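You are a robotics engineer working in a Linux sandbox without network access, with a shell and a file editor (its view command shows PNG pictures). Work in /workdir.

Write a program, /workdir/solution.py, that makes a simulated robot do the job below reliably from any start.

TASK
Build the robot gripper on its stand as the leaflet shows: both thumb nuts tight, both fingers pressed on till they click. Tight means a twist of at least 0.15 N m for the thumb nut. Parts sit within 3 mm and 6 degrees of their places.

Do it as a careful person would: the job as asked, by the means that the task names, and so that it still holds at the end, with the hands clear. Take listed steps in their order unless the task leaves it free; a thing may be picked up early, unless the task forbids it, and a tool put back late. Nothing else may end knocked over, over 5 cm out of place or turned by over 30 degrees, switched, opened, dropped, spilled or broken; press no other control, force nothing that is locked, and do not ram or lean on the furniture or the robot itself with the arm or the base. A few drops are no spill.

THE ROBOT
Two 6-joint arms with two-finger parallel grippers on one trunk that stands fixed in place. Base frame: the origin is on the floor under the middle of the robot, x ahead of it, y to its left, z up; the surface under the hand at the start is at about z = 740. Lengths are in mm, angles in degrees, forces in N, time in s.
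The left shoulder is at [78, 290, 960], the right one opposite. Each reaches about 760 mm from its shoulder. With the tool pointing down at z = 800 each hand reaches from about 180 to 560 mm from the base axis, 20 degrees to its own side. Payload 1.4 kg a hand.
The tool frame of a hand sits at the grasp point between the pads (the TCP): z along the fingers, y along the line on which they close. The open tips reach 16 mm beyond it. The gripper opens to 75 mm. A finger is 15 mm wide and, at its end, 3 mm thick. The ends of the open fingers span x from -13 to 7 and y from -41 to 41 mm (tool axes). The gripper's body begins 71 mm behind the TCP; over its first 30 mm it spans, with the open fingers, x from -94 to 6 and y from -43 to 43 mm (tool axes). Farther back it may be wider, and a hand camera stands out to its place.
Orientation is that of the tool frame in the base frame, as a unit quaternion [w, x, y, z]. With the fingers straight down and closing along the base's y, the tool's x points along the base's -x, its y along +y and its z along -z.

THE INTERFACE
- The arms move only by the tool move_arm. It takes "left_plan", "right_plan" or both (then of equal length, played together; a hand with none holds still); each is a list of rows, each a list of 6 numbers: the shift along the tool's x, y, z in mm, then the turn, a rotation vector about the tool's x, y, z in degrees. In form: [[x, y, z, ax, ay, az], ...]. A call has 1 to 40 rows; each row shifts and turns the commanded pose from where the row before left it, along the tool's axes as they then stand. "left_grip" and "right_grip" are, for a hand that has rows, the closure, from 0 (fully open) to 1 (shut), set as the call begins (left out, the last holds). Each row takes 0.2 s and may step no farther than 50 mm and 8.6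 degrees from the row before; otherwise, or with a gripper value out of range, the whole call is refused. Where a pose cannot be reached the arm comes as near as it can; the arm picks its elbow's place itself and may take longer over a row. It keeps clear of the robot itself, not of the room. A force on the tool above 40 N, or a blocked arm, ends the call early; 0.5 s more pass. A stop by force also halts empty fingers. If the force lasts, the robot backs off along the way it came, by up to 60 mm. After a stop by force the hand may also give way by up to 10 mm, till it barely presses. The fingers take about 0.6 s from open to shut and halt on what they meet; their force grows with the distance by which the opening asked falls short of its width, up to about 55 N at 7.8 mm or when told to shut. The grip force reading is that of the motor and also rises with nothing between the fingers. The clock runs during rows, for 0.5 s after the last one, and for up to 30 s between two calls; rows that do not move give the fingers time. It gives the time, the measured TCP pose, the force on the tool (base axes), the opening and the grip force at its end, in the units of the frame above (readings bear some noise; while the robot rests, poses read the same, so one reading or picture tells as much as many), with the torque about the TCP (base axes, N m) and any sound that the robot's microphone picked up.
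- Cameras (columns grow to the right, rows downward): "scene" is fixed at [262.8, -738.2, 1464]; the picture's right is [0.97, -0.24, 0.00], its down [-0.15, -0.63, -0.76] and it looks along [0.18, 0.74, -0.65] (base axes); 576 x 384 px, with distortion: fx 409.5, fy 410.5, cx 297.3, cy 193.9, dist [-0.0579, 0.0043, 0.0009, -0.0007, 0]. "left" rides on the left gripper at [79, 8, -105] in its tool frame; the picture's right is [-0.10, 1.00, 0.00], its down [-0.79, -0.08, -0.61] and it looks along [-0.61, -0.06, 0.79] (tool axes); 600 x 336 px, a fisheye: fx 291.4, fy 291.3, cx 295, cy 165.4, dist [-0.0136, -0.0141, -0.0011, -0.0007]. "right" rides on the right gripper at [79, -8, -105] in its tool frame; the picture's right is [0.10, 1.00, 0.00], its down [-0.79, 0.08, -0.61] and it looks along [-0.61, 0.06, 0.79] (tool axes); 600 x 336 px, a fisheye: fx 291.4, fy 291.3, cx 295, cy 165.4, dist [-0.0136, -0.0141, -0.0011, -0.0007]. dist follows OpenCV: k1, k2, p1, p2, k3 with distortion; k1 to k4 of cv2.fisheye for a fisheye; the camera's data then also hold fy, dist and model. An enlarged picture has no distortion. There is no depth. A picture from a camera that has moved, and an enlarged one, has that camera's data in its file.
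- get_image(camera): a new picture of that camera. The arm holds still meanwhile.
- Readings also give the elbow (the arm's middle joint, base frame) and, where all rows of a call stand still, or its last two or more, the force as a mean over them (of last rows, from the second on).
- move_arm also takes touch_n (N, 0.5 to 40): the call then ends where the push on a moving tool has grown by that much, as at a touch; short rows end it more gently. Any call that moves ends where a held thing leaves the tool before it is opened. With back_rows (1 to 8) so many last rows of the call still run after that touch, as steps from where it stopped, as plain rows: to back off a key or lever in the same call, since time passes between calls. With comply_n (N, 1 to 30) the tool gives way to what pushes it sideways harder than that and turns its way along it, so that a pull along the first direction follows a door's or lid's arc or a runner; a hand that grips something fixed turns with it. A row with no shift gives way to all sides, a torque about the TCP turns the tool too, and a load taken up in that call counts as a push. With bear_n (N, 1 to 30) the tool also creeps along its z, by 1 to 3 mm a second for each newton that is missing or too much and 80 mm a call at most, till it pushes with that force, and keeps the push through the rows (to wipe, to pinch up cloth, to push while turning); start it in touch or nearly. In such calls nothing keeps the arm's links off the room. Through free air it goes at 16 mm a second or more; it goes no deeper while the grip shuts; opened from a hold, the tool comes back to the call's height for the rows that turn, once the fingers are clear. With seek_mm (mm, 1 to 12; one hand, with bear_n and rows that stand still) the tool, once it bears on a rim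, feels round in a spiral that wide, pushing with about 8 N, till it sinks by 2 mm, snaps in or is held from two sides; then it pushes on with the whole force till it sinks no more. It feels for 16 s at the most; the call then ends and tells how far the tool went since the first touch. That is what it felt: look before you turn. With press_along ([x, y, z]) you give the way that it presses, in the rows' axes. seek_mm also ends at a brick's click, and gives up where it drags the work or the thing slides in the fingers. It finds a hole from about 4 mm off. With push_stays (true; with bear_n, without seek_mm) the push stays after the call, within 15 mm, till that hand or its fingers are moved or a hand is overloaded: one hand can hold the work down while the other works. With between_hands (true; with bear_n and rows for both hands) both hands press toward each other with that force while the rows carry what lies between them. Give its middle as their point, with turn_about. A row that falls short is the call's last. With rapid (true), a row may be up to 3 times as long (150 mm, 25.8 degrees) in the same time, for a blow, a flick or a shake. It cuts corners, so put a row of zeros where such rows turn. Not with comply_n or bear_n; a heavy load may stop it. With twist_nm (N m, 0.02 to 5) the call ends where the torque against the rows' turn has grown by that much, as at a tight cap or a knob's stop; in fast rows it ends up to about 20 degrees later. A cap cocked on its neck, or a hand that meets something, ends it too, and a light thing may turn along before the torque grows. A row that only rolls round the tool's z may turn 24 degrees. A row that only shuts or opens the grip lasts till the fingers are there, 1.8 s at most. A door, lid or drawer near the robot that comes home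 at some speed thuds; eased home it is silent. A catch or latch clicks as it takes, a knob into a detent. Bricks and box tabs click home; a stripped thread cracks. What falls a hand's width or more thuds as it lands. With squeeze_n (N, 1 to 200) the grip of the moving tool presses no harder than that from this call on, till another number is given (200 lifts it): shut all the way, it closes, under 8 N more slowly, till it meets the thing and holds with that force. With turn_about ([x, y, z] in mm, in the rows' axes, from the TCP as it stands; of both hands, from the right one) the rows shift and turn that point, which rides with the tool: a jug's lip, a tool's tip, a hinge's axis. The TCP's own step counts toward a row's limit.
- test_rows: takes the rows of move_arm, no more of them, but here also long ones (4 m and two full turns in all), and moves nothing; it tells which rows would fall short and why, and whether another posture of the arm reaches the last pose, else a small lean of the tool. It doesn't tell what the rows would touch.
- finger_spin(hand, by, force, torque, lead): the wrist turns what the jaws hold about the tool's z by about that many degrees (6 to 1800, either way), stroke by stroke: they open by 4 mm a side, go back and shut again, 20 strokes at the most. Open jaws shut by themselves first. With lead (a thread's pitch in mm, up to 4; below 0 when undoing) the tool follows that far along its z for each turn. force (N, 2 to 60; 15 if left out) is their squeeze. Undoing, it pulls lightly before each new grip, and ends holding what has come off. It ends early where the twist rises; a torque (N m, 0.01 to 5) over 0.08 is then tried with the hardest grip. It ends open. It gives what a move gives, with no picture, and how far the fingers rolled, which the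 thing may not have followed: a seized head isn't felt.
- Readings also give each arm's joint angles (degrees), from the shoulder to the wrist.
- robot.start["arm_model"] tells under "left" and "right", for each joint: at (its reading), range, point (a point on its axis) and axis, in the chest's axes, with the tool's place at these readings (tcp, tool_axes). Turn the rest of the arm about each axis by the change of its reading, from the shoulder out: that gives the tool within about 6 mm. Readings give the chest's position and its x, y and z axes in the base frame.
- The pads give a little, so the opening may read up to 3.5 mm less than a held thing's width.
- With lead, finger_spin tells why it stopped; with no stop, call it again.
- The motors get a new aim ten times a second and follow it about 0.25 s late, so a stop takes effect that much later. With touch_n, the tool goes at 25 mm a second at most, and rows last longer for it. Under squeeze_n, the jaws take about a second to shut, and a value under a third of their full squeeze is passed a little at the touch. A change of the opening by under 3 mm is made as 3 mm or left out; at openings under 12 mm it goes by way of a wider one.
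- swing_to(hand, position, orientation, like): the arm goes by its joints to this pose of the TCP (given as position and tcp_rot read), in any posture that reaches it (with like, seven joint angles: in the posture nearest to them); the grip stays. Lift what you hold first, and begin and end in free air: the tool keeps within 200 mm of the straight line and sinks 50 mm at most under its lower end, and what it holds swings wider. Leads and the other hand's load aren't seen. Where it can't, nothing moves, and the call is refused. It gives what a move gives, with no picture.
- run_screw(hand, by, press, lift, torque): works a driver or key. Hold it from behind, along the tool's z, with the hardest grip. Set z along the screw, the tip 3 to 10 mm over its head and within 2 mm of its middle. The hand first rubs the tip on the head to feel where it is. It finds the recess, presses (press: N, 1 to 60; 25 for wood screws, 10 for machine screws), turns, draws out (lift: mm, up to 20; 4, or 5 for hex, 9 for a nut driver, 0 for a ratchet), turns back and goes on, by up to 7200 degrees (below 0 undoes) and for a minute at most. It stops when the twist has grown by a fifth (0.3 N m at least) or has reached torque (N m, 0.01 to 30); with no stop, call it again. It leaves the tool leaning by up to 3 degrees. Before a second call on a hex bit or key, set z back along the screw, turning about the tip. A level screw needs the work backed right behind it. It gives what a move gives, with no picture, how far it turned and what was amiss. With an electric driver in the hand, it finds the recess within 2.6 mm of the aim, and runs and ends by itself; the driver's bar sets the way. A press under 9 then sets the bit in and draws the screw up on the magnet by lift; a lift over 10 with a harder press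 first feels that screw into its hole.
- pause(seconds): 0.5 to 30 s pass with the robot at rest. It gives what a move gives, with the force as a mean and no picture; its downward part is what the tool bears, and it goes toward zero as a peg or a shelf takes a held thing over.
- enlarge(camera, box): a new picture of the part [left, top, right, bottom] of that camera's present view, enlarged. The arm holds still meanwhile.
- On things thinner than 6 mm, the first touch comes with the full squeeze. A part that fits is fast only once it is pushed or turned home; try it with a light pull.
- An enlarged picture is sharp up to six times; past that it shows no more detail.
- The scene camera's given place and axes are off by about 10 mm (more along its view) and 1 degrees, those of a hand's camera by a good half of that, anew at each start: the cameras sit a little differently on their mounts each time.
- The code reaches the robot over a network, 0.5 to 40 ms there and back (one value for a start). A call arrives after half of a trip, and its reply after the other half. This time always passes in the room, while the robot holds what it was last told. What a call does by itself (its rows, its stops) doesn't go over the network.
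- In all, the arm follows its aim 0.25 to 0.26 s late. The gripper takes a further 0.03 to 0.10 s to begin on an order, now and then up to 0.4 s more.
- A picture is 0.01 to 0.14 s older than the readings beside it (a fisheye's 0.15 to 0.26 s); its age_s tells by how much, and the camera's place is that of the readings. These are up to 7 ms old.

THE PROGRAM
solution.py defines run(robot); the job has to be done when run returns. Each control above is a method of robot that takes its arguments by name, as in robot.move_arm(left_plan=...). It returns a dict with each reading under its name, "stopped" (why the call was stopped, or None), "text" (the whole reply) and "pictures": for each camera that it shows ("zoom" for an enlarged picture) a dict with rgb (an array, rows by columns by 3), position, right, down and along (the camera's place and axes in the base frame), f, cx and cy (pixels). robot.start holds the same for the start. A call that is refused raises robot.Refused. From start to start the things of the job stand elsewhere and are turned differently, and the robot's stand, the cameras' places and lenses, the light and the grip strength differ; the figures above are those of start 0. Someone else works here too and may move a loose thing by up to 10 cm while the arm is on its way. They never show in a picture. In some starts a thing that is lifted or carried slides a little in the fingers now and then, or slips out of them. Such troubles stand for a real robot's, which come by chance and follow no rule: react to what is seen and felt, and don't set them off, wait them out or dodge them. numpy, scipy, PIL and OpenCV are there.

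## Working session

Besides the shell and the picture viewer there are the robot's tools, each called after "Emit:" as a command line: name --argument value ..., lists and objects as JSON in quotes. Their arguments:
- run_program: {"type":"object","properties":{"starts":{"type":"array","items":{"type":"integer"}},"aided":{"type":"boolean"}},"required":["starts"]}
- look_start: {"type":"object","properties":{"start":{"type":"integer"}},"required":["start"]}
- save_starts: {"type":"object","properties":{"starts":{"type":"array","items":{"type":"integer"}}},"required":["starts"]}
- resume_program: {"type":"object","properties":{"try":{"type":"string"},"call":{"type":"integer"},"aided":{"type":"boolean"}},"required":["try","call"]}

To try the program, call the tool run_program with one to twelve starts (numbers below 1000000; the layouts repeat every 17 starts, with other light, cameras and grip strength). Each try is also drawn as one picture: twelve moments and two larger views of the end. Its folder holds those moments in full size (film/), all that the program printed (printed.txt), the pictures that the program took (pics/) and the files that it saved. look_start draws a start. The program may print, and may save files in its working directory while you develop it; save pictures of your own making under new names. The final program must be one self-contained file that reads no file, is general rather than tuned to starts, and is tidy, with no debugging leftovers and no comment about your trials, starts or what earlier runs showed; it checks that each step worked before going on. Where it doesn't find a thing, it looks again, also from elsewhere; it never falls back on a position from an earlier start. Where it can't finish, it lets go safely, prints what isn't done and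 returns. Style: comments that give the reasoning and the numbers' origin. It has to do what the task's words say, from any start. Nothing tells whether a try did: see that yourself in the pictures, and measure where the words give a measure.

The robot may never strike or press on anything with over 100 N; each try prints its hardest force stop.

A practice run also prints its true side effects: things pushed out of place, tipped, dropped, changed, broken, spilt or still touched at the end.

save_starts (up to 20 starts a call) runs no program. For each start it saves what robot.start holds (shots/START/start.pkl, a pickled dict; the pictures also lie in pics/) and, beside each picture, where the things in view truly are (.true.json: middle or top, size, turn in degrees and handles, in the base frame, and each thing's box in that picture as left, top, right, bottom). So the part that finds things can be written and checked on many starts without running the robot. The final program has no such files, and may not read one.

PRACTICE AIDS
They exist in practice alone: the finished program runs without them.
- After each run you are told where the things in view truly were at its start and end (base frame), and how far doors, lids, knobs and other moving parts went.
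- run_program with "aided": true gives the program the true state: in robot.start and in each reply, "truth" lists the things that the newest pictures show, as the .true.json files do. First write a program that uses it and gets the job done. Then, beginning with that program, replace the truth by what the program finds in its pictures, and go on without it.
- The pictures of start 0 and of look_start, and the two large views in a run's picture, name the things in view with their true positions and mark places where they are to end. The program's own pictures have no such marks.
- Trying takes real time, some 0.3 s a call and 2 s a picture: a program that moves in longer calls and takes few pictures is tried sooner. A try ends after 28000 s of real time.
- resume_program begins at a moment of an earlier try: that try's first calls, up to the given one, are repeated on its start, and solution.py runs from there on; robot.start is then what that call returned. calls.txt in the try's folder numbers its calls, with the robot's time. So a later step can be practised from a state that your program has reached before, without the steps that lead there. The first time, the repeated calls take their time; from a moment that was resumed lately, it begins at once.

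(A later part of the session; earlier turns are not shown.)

Emit:
run_program --starts '[136,143,121,122,125,127,128,129,130,132]'

```text
start 136: the program ran to its end; ended at 1435 s after 1078 calls; force stops 0; side effects: none; picture: runs/051_start136/film.png
truly, at the start (base frame, mm): gear motor middle [417.0, 171.0, 769.0], turned 158.0 degrees; driver board middle [565.0, 219.0, 764.0], turned -102.0 degrees; capacitor middle [284.0, 62.0, 755.0], turned 88.0 degrees; gripper shell middle [556.0, 348.0, 763.0], turned -17.0 degrees; guide deck middle [418.0, 301.0, 748.0], turned -78.0 degrees; brass pinion middle [418.0, -31.0, 750.0], turned -167.0 degrees; slotted cover middle [624.0, -335.0, 761.0], turned -89.0 degrees; toothed rack middle [631.0, 443.0, 757.0], turned -6.0 degrees; finger pad middle [425.0, -357.0, 753.0], turned 33.0 degrees; toothed rack middle [429.0, 489.0, 757.0], turned 157.0 degrees; finger pad middle [348.0, -51.0, 753.0], turned -125.0 degrees; camera mast middle [554.0, 169.0, 776.0], turned -102.0 degrees; wrist camera middle [491.0, -240.0, 752.0], turned -38.0 degrees; thumb nut middle [552.0, -122.0, 749.0], turned -80.0 degrees; gripper finger middle [426.0, 48.0, 748.0], turned -168.0 degrees; thumb nut middle [421.0, -221.0, 749.0], turned -147.0 degrees
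truly, at the end (base frame, mm): gear motor middle [515.0, 5.0, 808.0], turned 112.0 degrees; driver board middle [515.0, 36.0, 797.0], turned -90.0 degrees; capacitor middle [515.0, -27.0, 794.0], turned 15.0 degrees; gripper shell middle [515.0, 4.0, 799.0], turned -90.0 degrees; guide deck middle [514.0, 5.0, 830.0], turned -90.0 degrees; brass pinion middle [514.0, 5.0, 838.0], turned -84.0 degrees; slotted cover middle [515.0, 6.0, 841.0], turned 90.0 degrees; toothed rack middle [497.0, 21.0, 845.0], turned -91.0 degrees; finger pad middle [514.0, -19.0, 906.0], turned -90.0 degrees; toothed rack middle [532.0, -15.0, 845.0], turned 89.0 degrees; finger pad middle [517.0, 26.0, 906.0], turned -90.0 degrees; camera mast middle [457.0, 5.0, 802.0], turned -90.0 degrees; wrist camera middle [456.0, 4.0, 835.0], turned -90.0 degrees; thumb nut middle [515.0, 66.0, 853.0], turned 147.0 degrees; gripper finger middle [523.0, -20.0, 882.0], turned 90.0 degrees; thumb nut middle [515.0, -56.0, 853.0], turned 167.0 degrees
done 17

start 143: the program ran to its end; ended at 1621 s after 1240 calls; force stops 0; side effects: none; picture: runs/051_start143/film.png
truly, at the start (base frame, mm): gear motor middle [409.0, -49.0, 769.0], turned 75.0 degrees; driver board middle [645.0, 164.0, 764.0], turned -98.0 degrees; capacitor middle [340.0, -70.0, 755.0], turned 151.0 degrees; gripper shell middle [384.0, 84.0, 763.0], turned 173.0 degrees; guide deck middle [516.0, 130.0, 748.0], turned 100.0 degrees; brass pinion middle [573.0, 282.0, 750.0], turned -136.0 degrees; slotted cover middle [540.0, -448.0, 761.0], turned -101.0 degrees; toothed rack middle [409.0, 242.0, 757.0], turned -105.0 degrees; finger pad middle [533.0, -247.0, 753.0], turned 33.0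 degrees; toothed rack middle [328.0, 232.0, 757.0], turned -112.0 degrees; finger pad middle [598.0, -311.0, 753.0], turned 100.0 degrees; camera mast middle [638.0, 113.0, 776.0], turned -98.0 degrees; wrist camera middle [405.0, -281.0, 752.0], turned 81.0 degrees; thumb nut middle [526.0, -312.0, 749.0], turned -63.0 degrees; gripper finger middle [695.0, -13.0, 748.0], turned 156.0 degrees; thumb nut middle [463.0, -499.0, 749.0], turned -150.0 degrees
truly, at the end (base frame, mm): gear motor middle [565.0, -95.0, 808.0], turned 120.0 degrees; driver board middle [565.0, -62.0, 797.0], turned -90.0 degrees; capacitor middle [566.0, -127.0, 794.0], turned 120.0 degrees; gripper shell middle [566.0, -94.0, 799.0], turned -90.0 degrees; guide deck middle [564.0, -95.0, 830.0], turned 90.0 degrees; brass pinion middle [565.0, -95.0, 838.0], turned 140.0 degrees; slotted cover middle [565.0, -94.0, 841.0], turned 90.0 degrees; toothed rack middle [548.0, -79.0, 845.0], turned -90.0 degrees; finger pad middle [567.0, -74.0, 906.0], turned 91.0 degrees; toothed rack middle [582.0, -111.0, 845.0], turned 90.0 degrees; finger pad middle [564.0, -116.0, 906.0], turned 89.0 degrees; camera mast middle [507.0, -95.0, 802.0], turned -89.0 degrees; wrist camera middle [507.0, -95.0, 835.0], turned 91.0 degrees; thumb nut middle [565.0, -34.0, 853.0], turned -108.0 degrees; gripper finger middle [572.0, -116.0, 882.0], turned 90.0 degrees; thumb nut middle [565.0, -156.0, 853.0], turned 163.0 degrees
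done 17

start 121: the program ran to its end; ended at 1496 s after 1136 calls; force stops 0; side effects: none; picture: runs/051_start121/film.png
truly, at the start (base frame, mm): gear motor middle [595.0, 271.0, 769.0], turned 105.0 degrees; driver board middle [529.0, 191.0, 764.0], turned -59.0 degrees; capacitor middle [256.0, 274.0, 755.0], turned -142.0 degrees; gripper shell middle [657.0, 392.0, 763.0], turned 38.0 degrees; guide deck middle [453.0, 376.0, 748.0], turned -144.0 degrees; brass pinion middle [388.0, 498.0, 750.0], turned 158.0 degrees; slotted cover middle [597.0, -281.0, 761.0], turned -89.0 degrees; toothed rack middle [401.0, 237.0, 757.0], turned -44.0 degrees; finger pad middle [529.0, -234.0, 753.0], turned 1.0 degrees; toothed rack middle [550.0, 18.0, 757.0], turned -67.0 degrees; finger pad middle [312.0, 10.0, 753.0], turned -53.0 degrees; camera mast middle [555.0, 147.0, 776.0], turned -59.0 degrees; wrist camera middle [281.0, -115.0, 752.0], turned -83.0 degrees; thumb nut middle [420.0, -174.0, 749.0], turned -60.0 degrees; gripper finger middle [268.0, 188.0, 748.0], turned -139.0 degrees; thumb nut middle [405.0, -53.0, 749.0], turned -75.0 degrees
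truly, at the end (base frame, mm): driver board middle [465.0, 86.0, 797.0], turned -90.0 degrees; capacitor middle [465.0, 23.0, 794.0], turned -175.0 degrees; gripper shell middle [465.0, 56.0, 799.0], turned -90.0 degrees; guide deck middle [464.0, 55.0, 830.0], turned 90.0 degrees; brass pinion middle [465.0, 55.0, 838.0], turned -135.0 degrees; slotted cover middle [465.0, 55.0, 841.0], turned -90.0 degrees; toothed rack middle [447.0, 72.0, 845.0], turned -89.0 degrees; finger pad middle [464.0, 33.0, 906.0], turned 90.0 degrees; toothed rack middle [482.0, 37.0, 845.0], turned 90.0 degrees; finger pad middle [465.0, 77.0, 906.0], turned -90.0 degrees; camera mast middle [407.0, 54.0, 802.0], turned 0.0 degrees; wrist camera middle [407.0, 54.0, 835.0], turned -90.0 degrees; thumb nut middle [465.0, -6.0, 853.0], turned -75.0 degrees; gripper finger middle [457.0, 77.0, 882.0], turned -90.0 degrees; thumb nut middle [465.0, 116.0, 853.0], turned -118.0 degrees; gripper finger middle [472.0, 32.0, 882.0], turned 90.0 degrees
done 17

start 122: the program ran to its end; ended at 1373 s after 1027 calls; force stops 0; side effects: none; picture: runs/051_start122/film.png
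truly, at the start (base frame, mm): gear motor middle [369.0, -59.0, 769.0], turned 110.0 degrees; driver board middle [584.0, 126.0, 764.0], turned -92.0 degrees; capacitor middle [434.0, 42.0, 755.0], turned 116.0 degrees; gripper shell middle [603.0, 268.0, 763.0], turned 163.0 degrees; guide deck middle [407.0, 335.0, 748.0], turned -100.0 degrees; brass pinion middle [323.0, -3.0, 750.0], turned -84.0 degrees; slotted cover middle [574.0, -423.0, 761.0], turned -86.0 degrees; toothed rack middle [276.0, 412.0, 757.0], turned 167.0 degrees; finger pad middle [358.0, -349.0, 753.0], turned 140.0 degrees; toothed rack middle [447.0, 161.0, 757.0], turned 41.0 degrees; finger pad middle [295.0, -214.0, 753.0], turned 109.0 degrees; camera mast middle [582.0, 75.0, 776.0], turned -92.0 degrees; wrist camera middle [336.0, 154.0, 752.0], turned 19.0 degrees; thumb nut middle [542.0, -313.0, 749.0], turned 29.0 degrees; gripper finger middle [304.0, -142.0, 748.0], turned -125.0 degrees; thumb nut middle [265.0, -392.0, 749.0], turned -136.0 degrees
truly, at the end (base frame, mm): gear motor middle [464.0, -45.0, 808.0], turned 64.0 degrees; driver board middle [466.0, -12.0, 797.0], turned -90.0 degrees; capacitor middle [466.0, -77.0, 794.0], turned -127.0 degrees; gripper shell middle [466.0, -46.0, 799.0], turned 90.0 degrees; guide deck middle [466.0, -45.0, 830.0], turned 90.0 degrees; brass pinion middle [465.0, -45.0, 838.0], turned -15.0 degrees; slotted cover middle [465.0, -46.0, 841.0], turned 91.0 degrees; toothed rack middle [483.0, -62.0, 845.0], turned 90.0 degrees; finger pad middle [465.0, -67.0, 906.0], turned 90.0 degrees; toothed rack middle [448.0, -28.0, 845.0], turned -90.0 degrees; finger pad middle [466.0, -22.0, 906.0], turned 90.0 degrees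; camera mast middle [407.0, -45.0, 802.0], turned -90.0 degrees; wrist camera middle [408.0, -45.0, 835.0], turned 91.0 degrees; thumb nut middle [465.0, 16.0, 853.0], turned -12.0 degrees; gripper finger middle [473.0, -67.0, 882.0], turned 90.0 degrees; thumb nut middle [465.0, -106.0, 853.0], turned -180.0 degrees
done 17

start 125: the program ran to its end; ended at 1409 s after 1080 calls; force stops 0; side effects: none; picture: runs/051_start125/film.png
truly, at the start (base frame, mm): gear motor middle [500.0, 216.0, 769.0], turned -100.0 degrees; driver board middle [578.0, 351.0, 764.0], turned -114.0 degrees; capacitor middle [571.0, 128.0, 755.0], turned -50.0 degrees; gripper shell middle [315.0, 351.0, 763.0], turned 72.0 degrees; guide deck middle [539.0, 456.0, 748.0], turned 150.0 degrees; brass pinion middle [430.0, 195.0, 750.0], turned 31.0 degrees; slotted cover middle [514.0, -217.0, 761.0], turned -77.0 degrees; toothed rack middle [454.0, 600.0, 757.0], turned 23.0 degrees; finger pad middle [553.0, 13.0, 753.0], turned 146.0 degrees; toothed rack middle [350.0, 208.0, 757.0], turned -124.0 degrees; finger pad middle [380.0, -189.0, 753.0], turned -133.0 degrees; camera mast middle [557.0, 305.0, 776.0], turned -114.0 degrees; wrist camera middle [376.0, 60.0, 752.0], turned -172.0 degrees; thumb nut middle [234.0, -68.0, 749.0], turned -77.0 degrees; gripper finger middle [234.0, -127.0, 748.0], turned 159.0 degrees; thumb nut middle [240.0, 4.0, 749.0], turned 60.0 degrees
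truly, at the end (base frame, mm): gear motor middle [465.0, 105.0, 808.0], turned 172.0 degrees; driver board middle [465.0, 137.0, 797.0], turned -90.0 degrees; capacitor middle [464.0, 72.0, 794.0], turned 122.0 degrees; gripper shell middle [465.0, 105.0, 799.0], turned -90.0 degrees; guide deck middle [465.0, 106.0, 830.0], turned 90.0 degrees; brass pinion middle [465.0, 106.0, 838.0], turned -160.0 degrees; slotted cover middle [466.0, 104.0, 841.0], turned 90.0 degrees; toothed rack middle [482.0, 88.0, 845.0], turned 91.0 degrees; finger pad middle [466.0, 127.0, 906.0], turned 90.0 degrees; toothed rack middle [448.0, 122.0, 845.0], turned -90.0 degrees; finger pad middle [463.0, 82.0, 906.0], turned -88.0 degrees; camera mast middle [407.0, 105.0, 802.0], turned -90.0 degrees; wrist camera middle [407.0, 105.0, 835.0], turned 90.0 degrees; thumb nut middle [465.0, 44.0, 853.0], turned 141.0 degrees; gripper finger middle [472.0, 83.0, 882.0], turned 91.0 degrees; thumb nut middle [465.0, 166.0, 853.0], turned 9.0 degrees
done 17

start 127: the program ran to its end; ended at 687 s after 480 calls; force stops 0; side effects: none; picture: runs/051_start127/film.png
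truly, at the start (base frame, mm): gear motor middle [534.0, -172.0, 769.0], turned -170.0 degrees; driver board middle [439.0, 147.0, 764.0], turned -88.0 degrees; capacitor middle [504.0, -28.0, 755.0], turned -115.0 degrees; gripper shell middle [441.0, 347.0, 763.0], turned -47.0 degrees; guide deck middle [308.0, 395.0, 748.0], turned -96.0 degrees; brass pinion middle [536.0, 126.0, 750.0], turned 58.0 degrees; slotted cover middle [602.0, -343.0, 761.0], turned -121.0 degrees; toothed rack middle [203.0, 375.0, 757.0], turned 107.0 degrees; finger pad middle [210.0, -438.0, 753.0], turned -43.0 degrees; toothed rack middle [386.0, 102.0, 757.0], turned -90.0 degrees; finger pad middle [427.0, -443.0, 753.0], turned 40.0 degrees; camera mast middle [441.0, 97.0, 776.0], turned -88.0 degrees; wrist camera middle [276.0, -363.0, 752.0], turned 160.0 degrees; thumb nut middle [266.0, -202.0, 749.0], turned -112.0 degrees; gripper finger middle [241.0, 4.0, 748.0], turned 53.0 degrees; thumb nut middle [444.0, -137.0, 749.0], turned -41.0 degrees
truly, at the end (base frame, mm): gear motor middle [414.0, -46.0, 808.0], turned 98.0 degrees; driver board middle [439.0, 147.0, 764.0], turned -88.0 degrees; capacitor middle [413.0, -83.0, 796.0], turned -147.0 degrees; gripper shell middle [441.0, 347.0, 763.0], turned -47.0 degrees; guide deck middle [308.0, 395.0, 748.0], turned -96.0 degrees; brass pinion middle [536.0, 126.0, 750.0], turned 58.0 degrees; slotted cover middle [602.0, -343.0, 761.0], turned -121.0 degrees; toothed rack middle [203.0, 375.0, 757.0], turned 107.0 degrees; finger pad middle [210.0, -438.0, 753.0], turned -43.0 degrees; toothed rack middle [386.0, 102.0, 757.0], turned -90.0 degrees; finger pad middle [427.0, -443.0, 753.0], turned 40.0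 degrees; camera mast middle [441.0, 97.0, 776.0], turned -88.0 degrees; wrist camera middle [276.0, -363.0, 752.0], turned 160.0 degrees; thumb nut middle [266.0, -202.0, 749.0], turned -112.0 degrees; gripper finger middle [241.0, 4.0, 748.0], turned 53.0 degrees; thumb nut middle [444.0, -137.0, 749.0], turned -41.0 degrees
done 1

start 128: the program ran to its end; ended at 1277 s after 917 calls; force stops 0; side effects: none; picture: runs/051_start128/film.png
truly, at the start (base frame, mm): gear motor middle [356.0, 17.0, 769.0], turned -148.0 degrees; driver board middle [562.0, 195.0, 764.0], turned -100.0 degrees; capacitor middle [398.0, -85.0, 755.0], turned 2.0 degrees; gripper shell middle [448.0, 507.0, 763.0], turned -84.0 degrees; guide deck middle [335.0, 493.0, 748.0], turned 79.0 degrees; brass pinion middle [266.0, 119.0, 750.0], turned 138.0 degrees; slotted cover middle [472.0, -186.0, 761.0], turned -87.0 degrees; toothed rack middle [274.0, 298.0, 757.0], turned 111.0 degrees; finger pad middle [250.0, -394.0, 753.0], turned -162.0 degrees; toothed rack middle [322.0, 131.0, 757.0], turned -104.0 degrees; finger pad middle [396.0, -33.0, 753.0], turned 135.0 degrees; camera mast middle [553.0, 145.0, 776.0], turned -100.0 degrees; wrist camera middle [486.0, -375.0, 752.0], turned 92.0 degrees; thumb nut middle [374.0, -145.0, 749.0], turned -71.0 degrees; gripper finger middle [356.0, -206.0, 748.0], turned 33.0 degrees; thumb nut middle [556.0, -189.0, 749.0], turned 78.0 degrees
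truly, at the end (base frame, mm): gear motor middle [464.0, 55.0, 808.0], turned -92.0 degrees; driver board middle [465.0, 87.0, 797.0], turned -90.0 degrees; capacitor middle [465.0, 23.0, 794.0], turned -88.0 degrees; gripper shell middle [465.0, 55.0, 799.0], turned 90.0 degrees; guide deck middle [464.0, 55.0, 830.0], turned -90.0 degrees; brass pinion middle [464.0, 55.0, 838.0], turned 52.0 degrees; slotted cover middle [464.0, 55.0, 841.0], turned -90.0 degrees; toothed rack middle [482.0, 37.0, 845.0], turned 89.0 degrees; finger pad middle [464.0, 33.0, 906.0], turned -92.0 degrees; toothed rack middle [447.0, 73.0, 845.0], turned -90.0 degrees; finger pad middle [467.0, 77.0, 906.0], turned 88.0 degrees; camera mast middle [407.0, 55.0, 802.0], turned 0.0 degrees; wrist camera middle [408.0, 54.0, 835.0], turned 89.0 degrees; thumb nut middle [465.0, 116.0, 853.0], turned -167.0 degrees; gripper finger middle [458.0, 77.0, 882.0], turned -92.0 degrees; thumb nut middle [465.0, -6.0, 853.0], turned 25.0 degrees
done 17

start 129: the program ran to its end; ended at 1512 s after 1092 calls; force stops 0; side effects: none; picture: runs/051_start129/film.png
truly, at the start (base frame, mm): gear motor middle [358.0, -232.0, 769.0], turned -120.0 degrees; driver board middle [549.0, 171.0, 764.0], turned -87.0 degrees; capacitor middle [326.0, 110.0, 755.0], turned -106.0 degrees; gripper shell middle [542.0, 272.0, 763.0], turned 34.0 degrees; guide deck middle [321.0, 278.0, 748.0], turned 111.0 degrees; brass pinion middle [282.0, 39.0, 750.0], turned -92.0 degrees; slotted cover middle [519.0, -314.0, 761.0], turned -73.0 degrees; toothed rack middle [416.0, 99.0, 757.0], turned -89.0 degrees; finger pad middle [350.0, -371.0, 753.0], turned 30.0 degrees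; toothed rack middle [557.0, -59.0, 757.0], turned 98.0 degrees; finger pad middle [554.0, -453.0, 753.0], turned -90.0 degrees; camera mast middle [551.0, 120.0, 776.0], turned -87.0 degrees; wrist camera middle [272.0, -429.0, 752.0], turned 126.0 degrees; thumb nut middle [414.0, -339.0, 749.0], turned -4.0 degrees; gripper finger middle [251.0, -350.0, 748.0], turned 13.0 degrees; thumb nut middle [297.0, -153.0, 749.0], turned -134.0 degrees
truly, at the end (base frame, mm): gear motor middle [464.0, -45.0, 808.0], turned 164.0 degrees; capacitor middle [465.0, -77.0, 794.0], turned 28.0 degrees; gripper shell middle [465.0, -46.0, 799.0], turned -90.0 degrees; guide deck middle [465.0, -45.0, 830.0], turned 91.0 degrees; brass pinion middle [464.0, -46.0, 838.0], turned -95.0 degrees; slotted cover middle [465.0, -46.0, 841.0], turned 90.0 degrees; toothed rack middle [448.0, -26.0, 845.0], turned -90.0 degrees; finger pad middle [468.0, -22.0, 906.0], turned 91.0 degrees; toothed rack middle [482.0, -62.0, 845.0], turned 90.0 degrees; finger pad middle [462.0, -67.0, 906.0], turned -90.0 degrees; camera mast middle [549.0, 118.0, 777.0], turned -87.0 degrees; wrist camera middle [272.0, -429.0, 752.0], turned 126.0 degrees; thumb nut middle [465.0, -106.0, 853.0], turned -124.0 degrees; gripper finger middle [471.0, -67.0, 882.0], turned 89.0 degrees; thumb nut middle [465.0, 16.0, 853.0], turned -178.0 degrees; gripper finger middle [459.0, -21.0, 882.0], turned -90.0 degrees
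done 15

start 130: the program ran to its end; ended at 1612 s after 1213 calls; force stops 0; side effects: none; picture: runs/051_start130/film.png
truly, at the start (base frame, mm): gear motor middle [598.0, -2.0, 769.0], turned 13.0 degrees; driver board middle [441.0, 155.0, 764.0], turned -55.0 degrees; capacitor middle [334.0, -194.0, 755.0], turned 166.0 degrees; gripper shell middle [453.0, 411.0, 763.0], turned 120.0 degrees; guide deck middle [324.0, 385.0, 748.0], turned 93.0 degrees; brass pinion middle [550.0, 37.0, 750.0], turned 106.0 degrees; slotted cover middle [413.0, -333.0, 761.0], turned -76.0 degrees; toothed rack middle [239.0, 357.0, 757.0], turned -135.0 degrees; finger pad middle [255.0, -247.0, 753.0], turned 41.0 degrees; toothed rack middle [294.0, 203.0, 757.0], turned -113.0 degrees; finger pad middle [540.0, -103.0, 753.0], turned -167.0 degrees; camera mast middle [470.0, 113.0, 776.0], turned -55.0 degrees; wrist camera middle [307.0, -78.0, 752.0], turned -116.0 degrees; thumb nut middle [361.0, -67.0, 749.0], turned -178.0 degrees; gripper finger middle [532.0, -176.0, 748.0], turned 166.0 degrees; thumb nut middle [518.0, -29.0, 749.0], turned 74.0 degrees
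truly, at the end (base frame, mm): driver board middle [465.0, -12.0, 797.0], turned -90.0 degrees; capacitor middle [465.0, -77.0, 794.0], turned 76.0 degrees; gripper shell middle [465.0, -46.0, 799.0], turned 90.0 degrees; guide deck middle [464.0, -46.0, 830.0], turned -90.0 degrees; brass pinion middle [464.0, -44.0, 838.0], turned 45.0 degrees; slotted cover middle [464.0, -45.0, 841.0], turned 90.0 degrees; toothed rack middle [481.0, -62.0, 845.0], turned 90.0 degrees; finger pad middle [464.0, -67.0, 906.0], turned -90.0 degrees; toothed rack middle [447.0, -29.0, 845.0], turned -90.0 degrees; finger pad middle [466.0, -24.0, 906.0], turned 90.0 degrees; camera mast middle [408.0, -45.0, 802.0], turned -90.0 degrees; wrist camera middle [407.0, -45.0, 835.0], turned -90.0 degrees; thumb nut middle [465.0, 16.0, 853.0], turned 135.0 degrees; gripper finger middle [457.0, -24.0, 882.0], turned -90.0 degrees; thumb nut middle [465.0, -106.0, 853.0], turned -55.0 degrees; gripper finger middle [472.0, -67.0, 882.0], turned 91.0 degrees
done 17

start 132: the program ran to its end; ended at 1392 s after 1033 calls; force stops 0; side effects: none; picture: runs/051_start132/film.png
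truly, at the start (base frame, mm): gear motor middle [544.0, 286.0, 769.0], turned 50.0 degrees; driver board middle [560.0, 220.0, 764.0], turned -83.0 degrees; capacitor middle [367.0, -196.0, 755.0], turned -118.0 degrees; gripper shell middle [693.0, 307.0, 763.0], turned 30.0 degrees; guide deck middle [397.0, 423.0, 748.0], turned 130.0 degrees; brass pinion middle [310.0, 91.0, 750.0], turned 128.0 degrees; slotted cover middle [562.0, -366.0, 761.0], turned -94.0 degrees; toothed rack middle [434.0, 194.0, 757.0], turned 108.0 degrees; finger pad middle [554.0, -219.0, 753.0], turned 108.0 degrees; toothed rack middle [381.0, 14.0, 757.0], turned 120.0 degrees; finger pad middle [437.0, -151.0, 753.0], turned -1.0 degrees; camera mast middle [566.0, 170.0, 776.0], turned -83.0 degrees; wrist camera middle [324.0, -395.0, 752.0], turned 44.0 degrees; thumb nut middle [627.0, 161.0, 749.0], turned -110.0 degrees; gripper finger middle [639.0, -17.0, 748.0], turned 83.0 degrees; thumb nut middle [495.0, -168.0, 749.0], turned 104.0 degrees
truly, at the end (base frame, mm): capacitor middle [515.0, -27.0, 794.0], turned 17.0 degrees; gripper shell middle [515.0, 4.0, 799.0], turned -90.0 degrees; guide deck middle [514.0, 5.0, 830.0], turned 90.0 degrees; brass pinion middle [515.0, 5.0, 838.0], turned 97.0 degrees; slotted cover middle [515.0, 6.0, 841.0], turned 91.0 degrees; toothed rack middle [497.0, 21.0, 845.0], turned -89.0 degrees; finger pad middle [513.0, -15.0, 906.0], turned 89.0 degrees; toothed rack middle [532.0, -10.0, 845.0], turned 90.0 degrees; finger pad middle [517.0, 26.0, 906.0], turned 92.0 degrees; camera mast middle [457.0, 5.0, 802.0], turned -90.0 degrees; wrist camera middle [457.0, 4.0, 835.0], turned 91.0 degrees; thumb nut middle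 [515.0, 66.0, 853.0], turned -175.0 degrees; gripper finger middle [522.0, -15.0, 882.0], turned 89.0 degrees; thumb nut middle [515.0, -56.0, 853.0], turned 52.0 degrees; gripper finger middle [507.0, 26.0, 882.0], turned -89.0 degrees; cover rest middle [563.0, -366.0, 749.0], turned -93.0 degrees
done 17
```

```bash
cd /workdir; for s in 136 143 121 122 125 127 128 129 130 132; do echo == $s; grep -E 'FINAL|HALT|Trace|Stuck' runs/051_start$s/log.txt | cut -c1-200; done; cat tmp/synth2.txt | grep -c trial; grep FAIL tmp/synth2.txt
```

```text
== 136
 913 1231.0 HALT out of the right arm's reach
1027 1364.6 FINAL 0 [0.68 0.6 ] [ 0.32 -0.58  0.22 -0.86  0.24 -0.09] [ 0.33 -0.19  0.15 -0.41  0.61  0.07]
1032 1371.2 FINAL 1 [-1.81  2.74] [-1.88 -0.23  0.25 -2.25  0.23  0.71] [0.48 0.16 0.6  0.04 0.38 0.92]
1037 1381.0 FINAL 1 [-2.15  2.42] [-1.88 -0.12  0.38 -1.92 -0.06  0.55] [ 0.49  0.01  0.28 -0.31  0.1  -0.54]
1040 1383.5 FINAL 1 [-2.2   2.73] [-1.74 -0.08  0.44 -2.12 -0.19  0.59] [ 0.46 -0.    0.29 -1.07  0.43 -0.6 ]
1055 1401.0 FINAL 1 [2.35 0.61] [ 2.71  1.04 -0.65  0.31 -0.24  0.13] [-0.29  0.07  0.61 -0.32 -0.45 -0.51]
1069 1418.5 FINAL 1 [-1.53 -0.16] [-1.46  0.99 -0.49  0.94 -0.35 -1.34] [-0.4   0.65  0.47  0.98 -0.98  1.33]
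1075 1426.1 FINAL 0 [0.66 0.97] [ 0.58 -0.86  0.1  -1.32 -0.06 -0.48] [ 0.16 -0.13  0.5   0.29  0.37  0.83]
== 143
 895 1224.9 HALT the finger doesn't sit right
1016 1354.6 HALT out of the right arm's reach
1176 1525.1 FINAL 0 [-0.02  4.46] [ 0.88 -0.74  0.36 -3.97 -0.27  1.52] [ 0.73  0.35  0.36  0.24  0.06 -0.75]
1181 1531.9 FINAL 0 [0.2  4.82] [ 0.9  -0.63  0.36 -4.18 -0.03  1.84] [-0.12 -0.14  0.49 -0.85  0.03 -2.35]
1184 1534.3 FINAL 0 [0.21 4.79] [ 0.9  -0.31  0.3  -3.93 -0.    1.9 ] [ 0.05 -0.11  0.45 -0.55  0.44 -1.76]
1193 1545.2 FINAL 0 [0.29 2.11] [ 0.96 -0.04  0.15 -1.69 -0.14  1.47] [-0.24 -0.44  0.53 -0.79  0.25 -0.65]
1204 1557.7 FINAL 0 [0.27 0.85] [ 0.94  0.31  0.06 -0.51 -0.14  1.49] [ 0.42 -0.24  0.36 -0.31  0.11 -1.45]
1210 1567.0 FINAL 1 [0.98 5.88] [ 0.69 -0.47  0.33 -4.68  0.07 -0.51] [0.26 0.49 0.77 0.3  0.34 1.44]
1216 1585.1 FINAL 1 [-0.18  5.31] [-0.13 -0.31 -0.19 -4.14 -0.13 -0.33] [-0.14  1.95  0.93  1.28  0.08  0.6 ]
1219 1587.7 FINAL 1 [0.83 6.74] [ 0.94 -0.75  0.86 -5.59 -0.06  0.08] [ 0.88  0.6   0.53  1.1   0.8  -0.2 ]
1231 1601.8 FINAL 1 [0.53 0.48] [ 0.33  1.18 -0.5   0.52  0.13 -0.03] [-0.16  0.62  0.36  1.12 -1.   -0.34]
1237 1613.0 FINAL 0 [0.12 1.54] [ 0.81 -0.31  0.24 -1.48 -0.12  1.57] [ 0.31 -0.11  0.51 -0.15 -0.39  0.03]
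== 121
 463  565.2 HALT the rack doesn't sit right
 957 1272.5 HALT out of the right arm's reach
1079 1418.6 FINAL 0 [-0.67  3.96] [-1.06 -1.94  0.56 -4.35  0.18 -0.39] [ 0.11  0.43  0.52 -0.23 -0.44  1.07]
1084 1425.6 FINAL 0 [-0.8   3.92] [-0.81 -1.75  0.62 -4.17 -0.11 -0.42] [ 0.15  0.41  0.64  0.29 -0.22  0.99]
1087 1428.0 FINAL 0 [-0.9   4.01] [-0.86 -1.55  0.49 -4.1  -0.11 -0.31] [ 0.13  0.45  0.68  0.13 -0.14  0.5 ]
1098 1440.3 FINAL 0 [-1.01  0.55] [-0.69 -0.39  0.28 -0.74 -0.09  0.66] [-0.14 -0.27  0.74 -0.04 -0.34  0.05]
1104 1447.3 FINAL 1 [1.95 0.76] [ 2.18  0.04  0.34 -0.55 -0.1   0.29] [ 0.46 -0.6   0.37 -1.53  1.02 -0.24]
1110 1461.1 FINAL 1 [2.11 0.79] [ 2.4   0.35 -0.   -0.35 -0.13  0.35] [ 0.52 -0.2   0.7  -0.26  0.13 -0.93]
1113 1463.6 FINAL 1 [2.1  0.82] [ 2.45  0.18 -0.03 -0.5  -0.16  0.4 ] [ 0.6  -0.19  0.75 -0.19  0.37 -0.91]
1127 1479.6 FINAL 1 [-0.91  1.31] [-0.47  0.66 -0.05 -0.49 -0.3   0.09] [ 0.38  0.47  0.61  0.05  0.19 -0.19]
1133 1487.1 FINAL 0 [-0.85 -0.4 ] [-1.08 -0.52 -0.07 -0.12  0.28  0.48] [ 0.28 -0.33  0.35 -0.33 -0.08 -1.16]
== 122
 787 1088.9 HALT out of the right arm's reach
 967 1296.5 FINAL 0 [-0.67  2.94] [-0.27  0.25  0.15 -1.96 -0.37 -0.29] [ 0.65  0.53  0.38  1.41 -0.18 -0.07]
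 972 1303.0 FINAL 0 [-0.62  2.74] [-0.58 -0.01  0.1  -2.05  0.05  0.33] [ 0.78  0.19  0.44 -0.57  0.14 -0.57]
 975 1305.6 FINAL 0 [-0.63  3.24] [-0.52  0.39 -0.18 -2.13  0.    0.34] [0.65 0.53 0.63 0.24 0.2  0.03]
 984 1316.0 FINAL 0 [-0.85  1.09] [-0.75  0.87 -0.43 -0.18  0.01  0.34] [ 0.05  0.62  0.87 -0.02  0.08 -0.13]
 990 1324.2 FINAL 1 [-2.12  4.72] [-2.16 -1.05  0.62 -4.24 -0.12 -0.53] [ 0.32  0.18  0.27  1.41  0.35 -0.39]
 995 1331.7 FINAL 1 [-2.09  4.86] [-2.26 -1.03  0.79 -4.32 -0.09 -0.8 ] [ 0.14 -0.26  0.6  -0.51  0.29  0.43]
 998 1334.2 FINAL 1 [-2.26  5.04] [-2.2  -1.18  0.74 -4.57 -0.23 -0.68] [ 0.31  0.06  0.68 -0.    0.42  0.48]
1018 1357.2 FINAL 1 [-0.32  0.78] [-0.13 -0.47  0.55 -0.89 -0.24 -0.43] [0.39 0.28 0.72 0.1  0.69 1.03]
1024 1364.9 FINAL 0 [-0.89  1.04] [-0.53  0.17  0.65 -0.67 -0.15  0.48] [-0.34  0.75  0.22  1.54 -0.62  0.2 ]
== 125
 288  348.6 HALT the left arm met something on its way
 289  349.3 HALT the shell slipped from the jaws
 329  393.9 HALT the deck is not where it was
 964 1251.0 HALT the camera is not where it was
1015 1324.0 FINAL 0 [2.2  4.68] [ 2.33 -0.6   0.15 -3.97  0.1   0.74] [ 0.16  0.1   0.42  0.37 -0.22  0.48]
1021 1335.8 FINAL 0 [2.63 4.54] [ 2.51 -0.65  0.61 -3.91  0.32  0.89] [ 0.21  0.11  0.49 -1.27 -0.06  0.28]
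1024 1338.3 FINAL 0 [2.45 4.65] [ 2.55 -0.7   0.62 -4.04  0.18  0.94] [ 0.12  0.02  0.53 -0.87 -0.12  0.21]
1038 1354.2 FINAL 0 [-1.91  1.54] [-1.28  0.2   0.44 -1.03 -0.35  0.46] [-0.53 -0.62  0.75 -0.16 -0.38 -0.12]
1057 1376.4 FINAL 0 [0.1  0.37] [-0.69  0.68  0.15  0.21  0.68  0.41] [ 0.05  0.28  0.56 -1.29  0.53 -0.35]
1063 1384.3 FINAL 1 [-0.8   2.65] [-0.65 -0.74  0.4  -2.56  0.08  0.74] [ 0.58 -0.43  0.57 -0.82  0.62  0.68]
1068 1390.5 FINAL 1 [-0.67  2.18] [-0.67 -0.58  0.25 -2.11  0.24  0.98] [ 0.18 -0.21  0.62  0.51  0.15  1.55]
1071 1392.9 FINAL 1 [-0.51  1.92] [-0.57 -0.43 -0.   -1.81  0.28  0.98] [ 0.09 -0.09  0.74  0.16  0.01  0.78]
1077 1400.3 FINAL 0 [-0.35  0.37] [-0.35  0.6   0.27  0.14  0.07  0.32] [ 0.14 -0.17  0.57 -0.65  0.22  0.08]
== 127
 187  256.5 HALT the capacitor is not to be seen in its seat
 480  686.6 Traceback (most recent call last):
    raise Stuck("the %s is nowhere to be seen" % kind.name)
i_grasp.Stuck: the capacitor is nowhere to be seen
== 128
 270  373.4 HALT the jaws missed the pinion, and may have upset it
 883 1230.8 FINAL 0 [-0.67  1.36] [-1.06 -0.74  0.33 -1.43 -0.11 -1.64] [ 0.2  -0.28  0.26  0.05  0.69  0.38]
 888 1235.9 FINAL 1 [1.01 4.1 ] [ 1.04 -0.41  0.65 -3.21 -0.49 -1.8 ] [-0.07  0.21  0.4  -0.03  0.63 -0.13]
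 893 1243.3 FINAL 1 [1.18 5.06] [ 0.77 -0.35  0.35 -3.89 -0.18 -1.79] [ 0.46  0.18  0.86 -0.84  0.65  0.  ]
 896 1245.9 FINAL 1 [1.22 4.67] [ 0.97 -0.2   0.17 -3.5  -0.25 -1.65] [ 0.25  0.41  0.84 -0.07  0.22  0.22]
 908 1260.3 FINAL 1 [-0.4   1.28] [-0.79 -0.05 -4.35 -0.82 -0.26 -2.31] [ 0.57  0.73  0.9  -0.26  0.42  1.35]
 914 1268.4 FINAL 0 [-0.74  1.37] [-0.91 -0.95  0.5  -1.59 -0.29 -1.68] [ 0.25 -0.5   0.21 -0.45  0.55  0.65]
== 129
 448  652.8 HALT the deck slipped from the jaws
1051 1452.6 HALT no grip fits the mast as it seems to lie
1070 1482.5 HALT the mast is not where it was
1092 1511.9 Traceback (most recent call last):
    raise Stuck("no grip brings the %s to its place" % thing.kind.name)
i_grasp.Stuck: no grip brings the mast to its place
== 130
1159 1537.7 FINAL 0 [0.05 2.93] [ 0.66 -1.12  0.5  -3.03 -0.33  0.48] [ 0.34 -0.34  0.62  1.02 -0.56  0.34]
1164 1545.7 FINAL 0 [0.81 3.45] [ 0.89 -0.93  0.58 -3.3   0.14  0.75] [ 0.36 -0.2   0.66  0.05 -0.1   0.31]
1167 1548.2 FINAL 0 [0.64 3.59] [ 1.04 -1.01  0.6  -3.47 -0.08  0.81] [ 0.19 -0.23  0.67  0.47 -0.18 -0.03]
1180 1563.8 FINAL 0 [0.56 1.09] [ 0.65 -0.17  0.35 -0.98  0.1   0.73] [ 0.1   0.5   0.69  0.23 -0.11 -0.32]
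1186 1571.5 FINAL 1 [0.25 6.08] [ 0.38 -0.37  0.55 -4.86  0.17  0.95] [0.55 0.31 0.77 0.1  0.52 0.04]
1192 1583.4 FINAL 1 [0.02 5.52] [ 0.88 -0.1   0.55 -4.23 -0.42  0.81] [ 0.47  0.1   0.58 -0.64 -0.23 -0.72]
1195 1585.9 FINAL 1 [0.05 5.63] [ 0.89 -0.12  0.52 -4.33 -0.4   0.83] [ 0.52  0.09  0.64 -0.46 -0.11 -0.71]
1204 1596.3 FINAL 1 [-0.34  1.27] [ 0.35  0.96  0.17 -0.26 -0.43  0.38] [ 0.54 -0.08  0.64 -0.42 -0.02 -0.78]
1210 1603.3 FINAL 0 [0.43 1.07] [ 0.61  0.4   0.29 -0.55  0.04  0.76] [ 0.25  0.65  0.11  1.4   0.52 -0.05]
== 132
1025 1380.2 FINAL 0 [0.13 0.86] [ 0.43 -0.95  0.16 -1.41  0.05  1.14] [ 0.19 -0.16  0.43 -0.26  0.18 -1.07]
1030 1385.4 FINAL 1 [1.53 1.13] [ 1.22 -0.09  0.01 -0.81 -0.09 -1.33] [-0.17  0.08  0.57 -0.23  0.29  0.96]
80
  FAIL ('finger', array([686.,   9.]), 670, 24) aside
  FAIL ('finger', array([686.,   9.]), 670, 24) step
  FAIL ('thumb nut', array([620.,  -9.]), 611, -23) aside
  FAIL ('thumb nut', array([620.,  -9.]), 611, -23) step
  FAIL ('finger', array([682., 117.]), 629, 84) step
  FAIL ('thumb nut', array([609., -92.]), 566, 3) step
  FAIL ('finger', array([629., -20.]), 614, -29) aside
  FAIL ('shell', array([678., 473.]), 627, 111) step
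  FAIL ('finger', array([629., -20.]), 614, -29) step
  FAIL ('finger', array([ 640., -173.]), 574, 129) step
  FAIL ('deck', array([293.,  -7.]), 355, 45) step
  FAIL ('cover', array([ 452., -424.]), 398, 81) step
  FAIL ('finger', array([667., -13.]), 651, -93) step
  FAIL ('deck', array([497., 425.]), 440, 24) step
  FAIL ('finger', array([677., -64.]), 641, -58) step
  FAIL ('finger', array([629., -60.]), 597, -165) aside
  FAIL ('finger', array([629., -60.]), 597, -165) step
  FAIL ('finger', array([661.,  48.]), 632, 90) step
```

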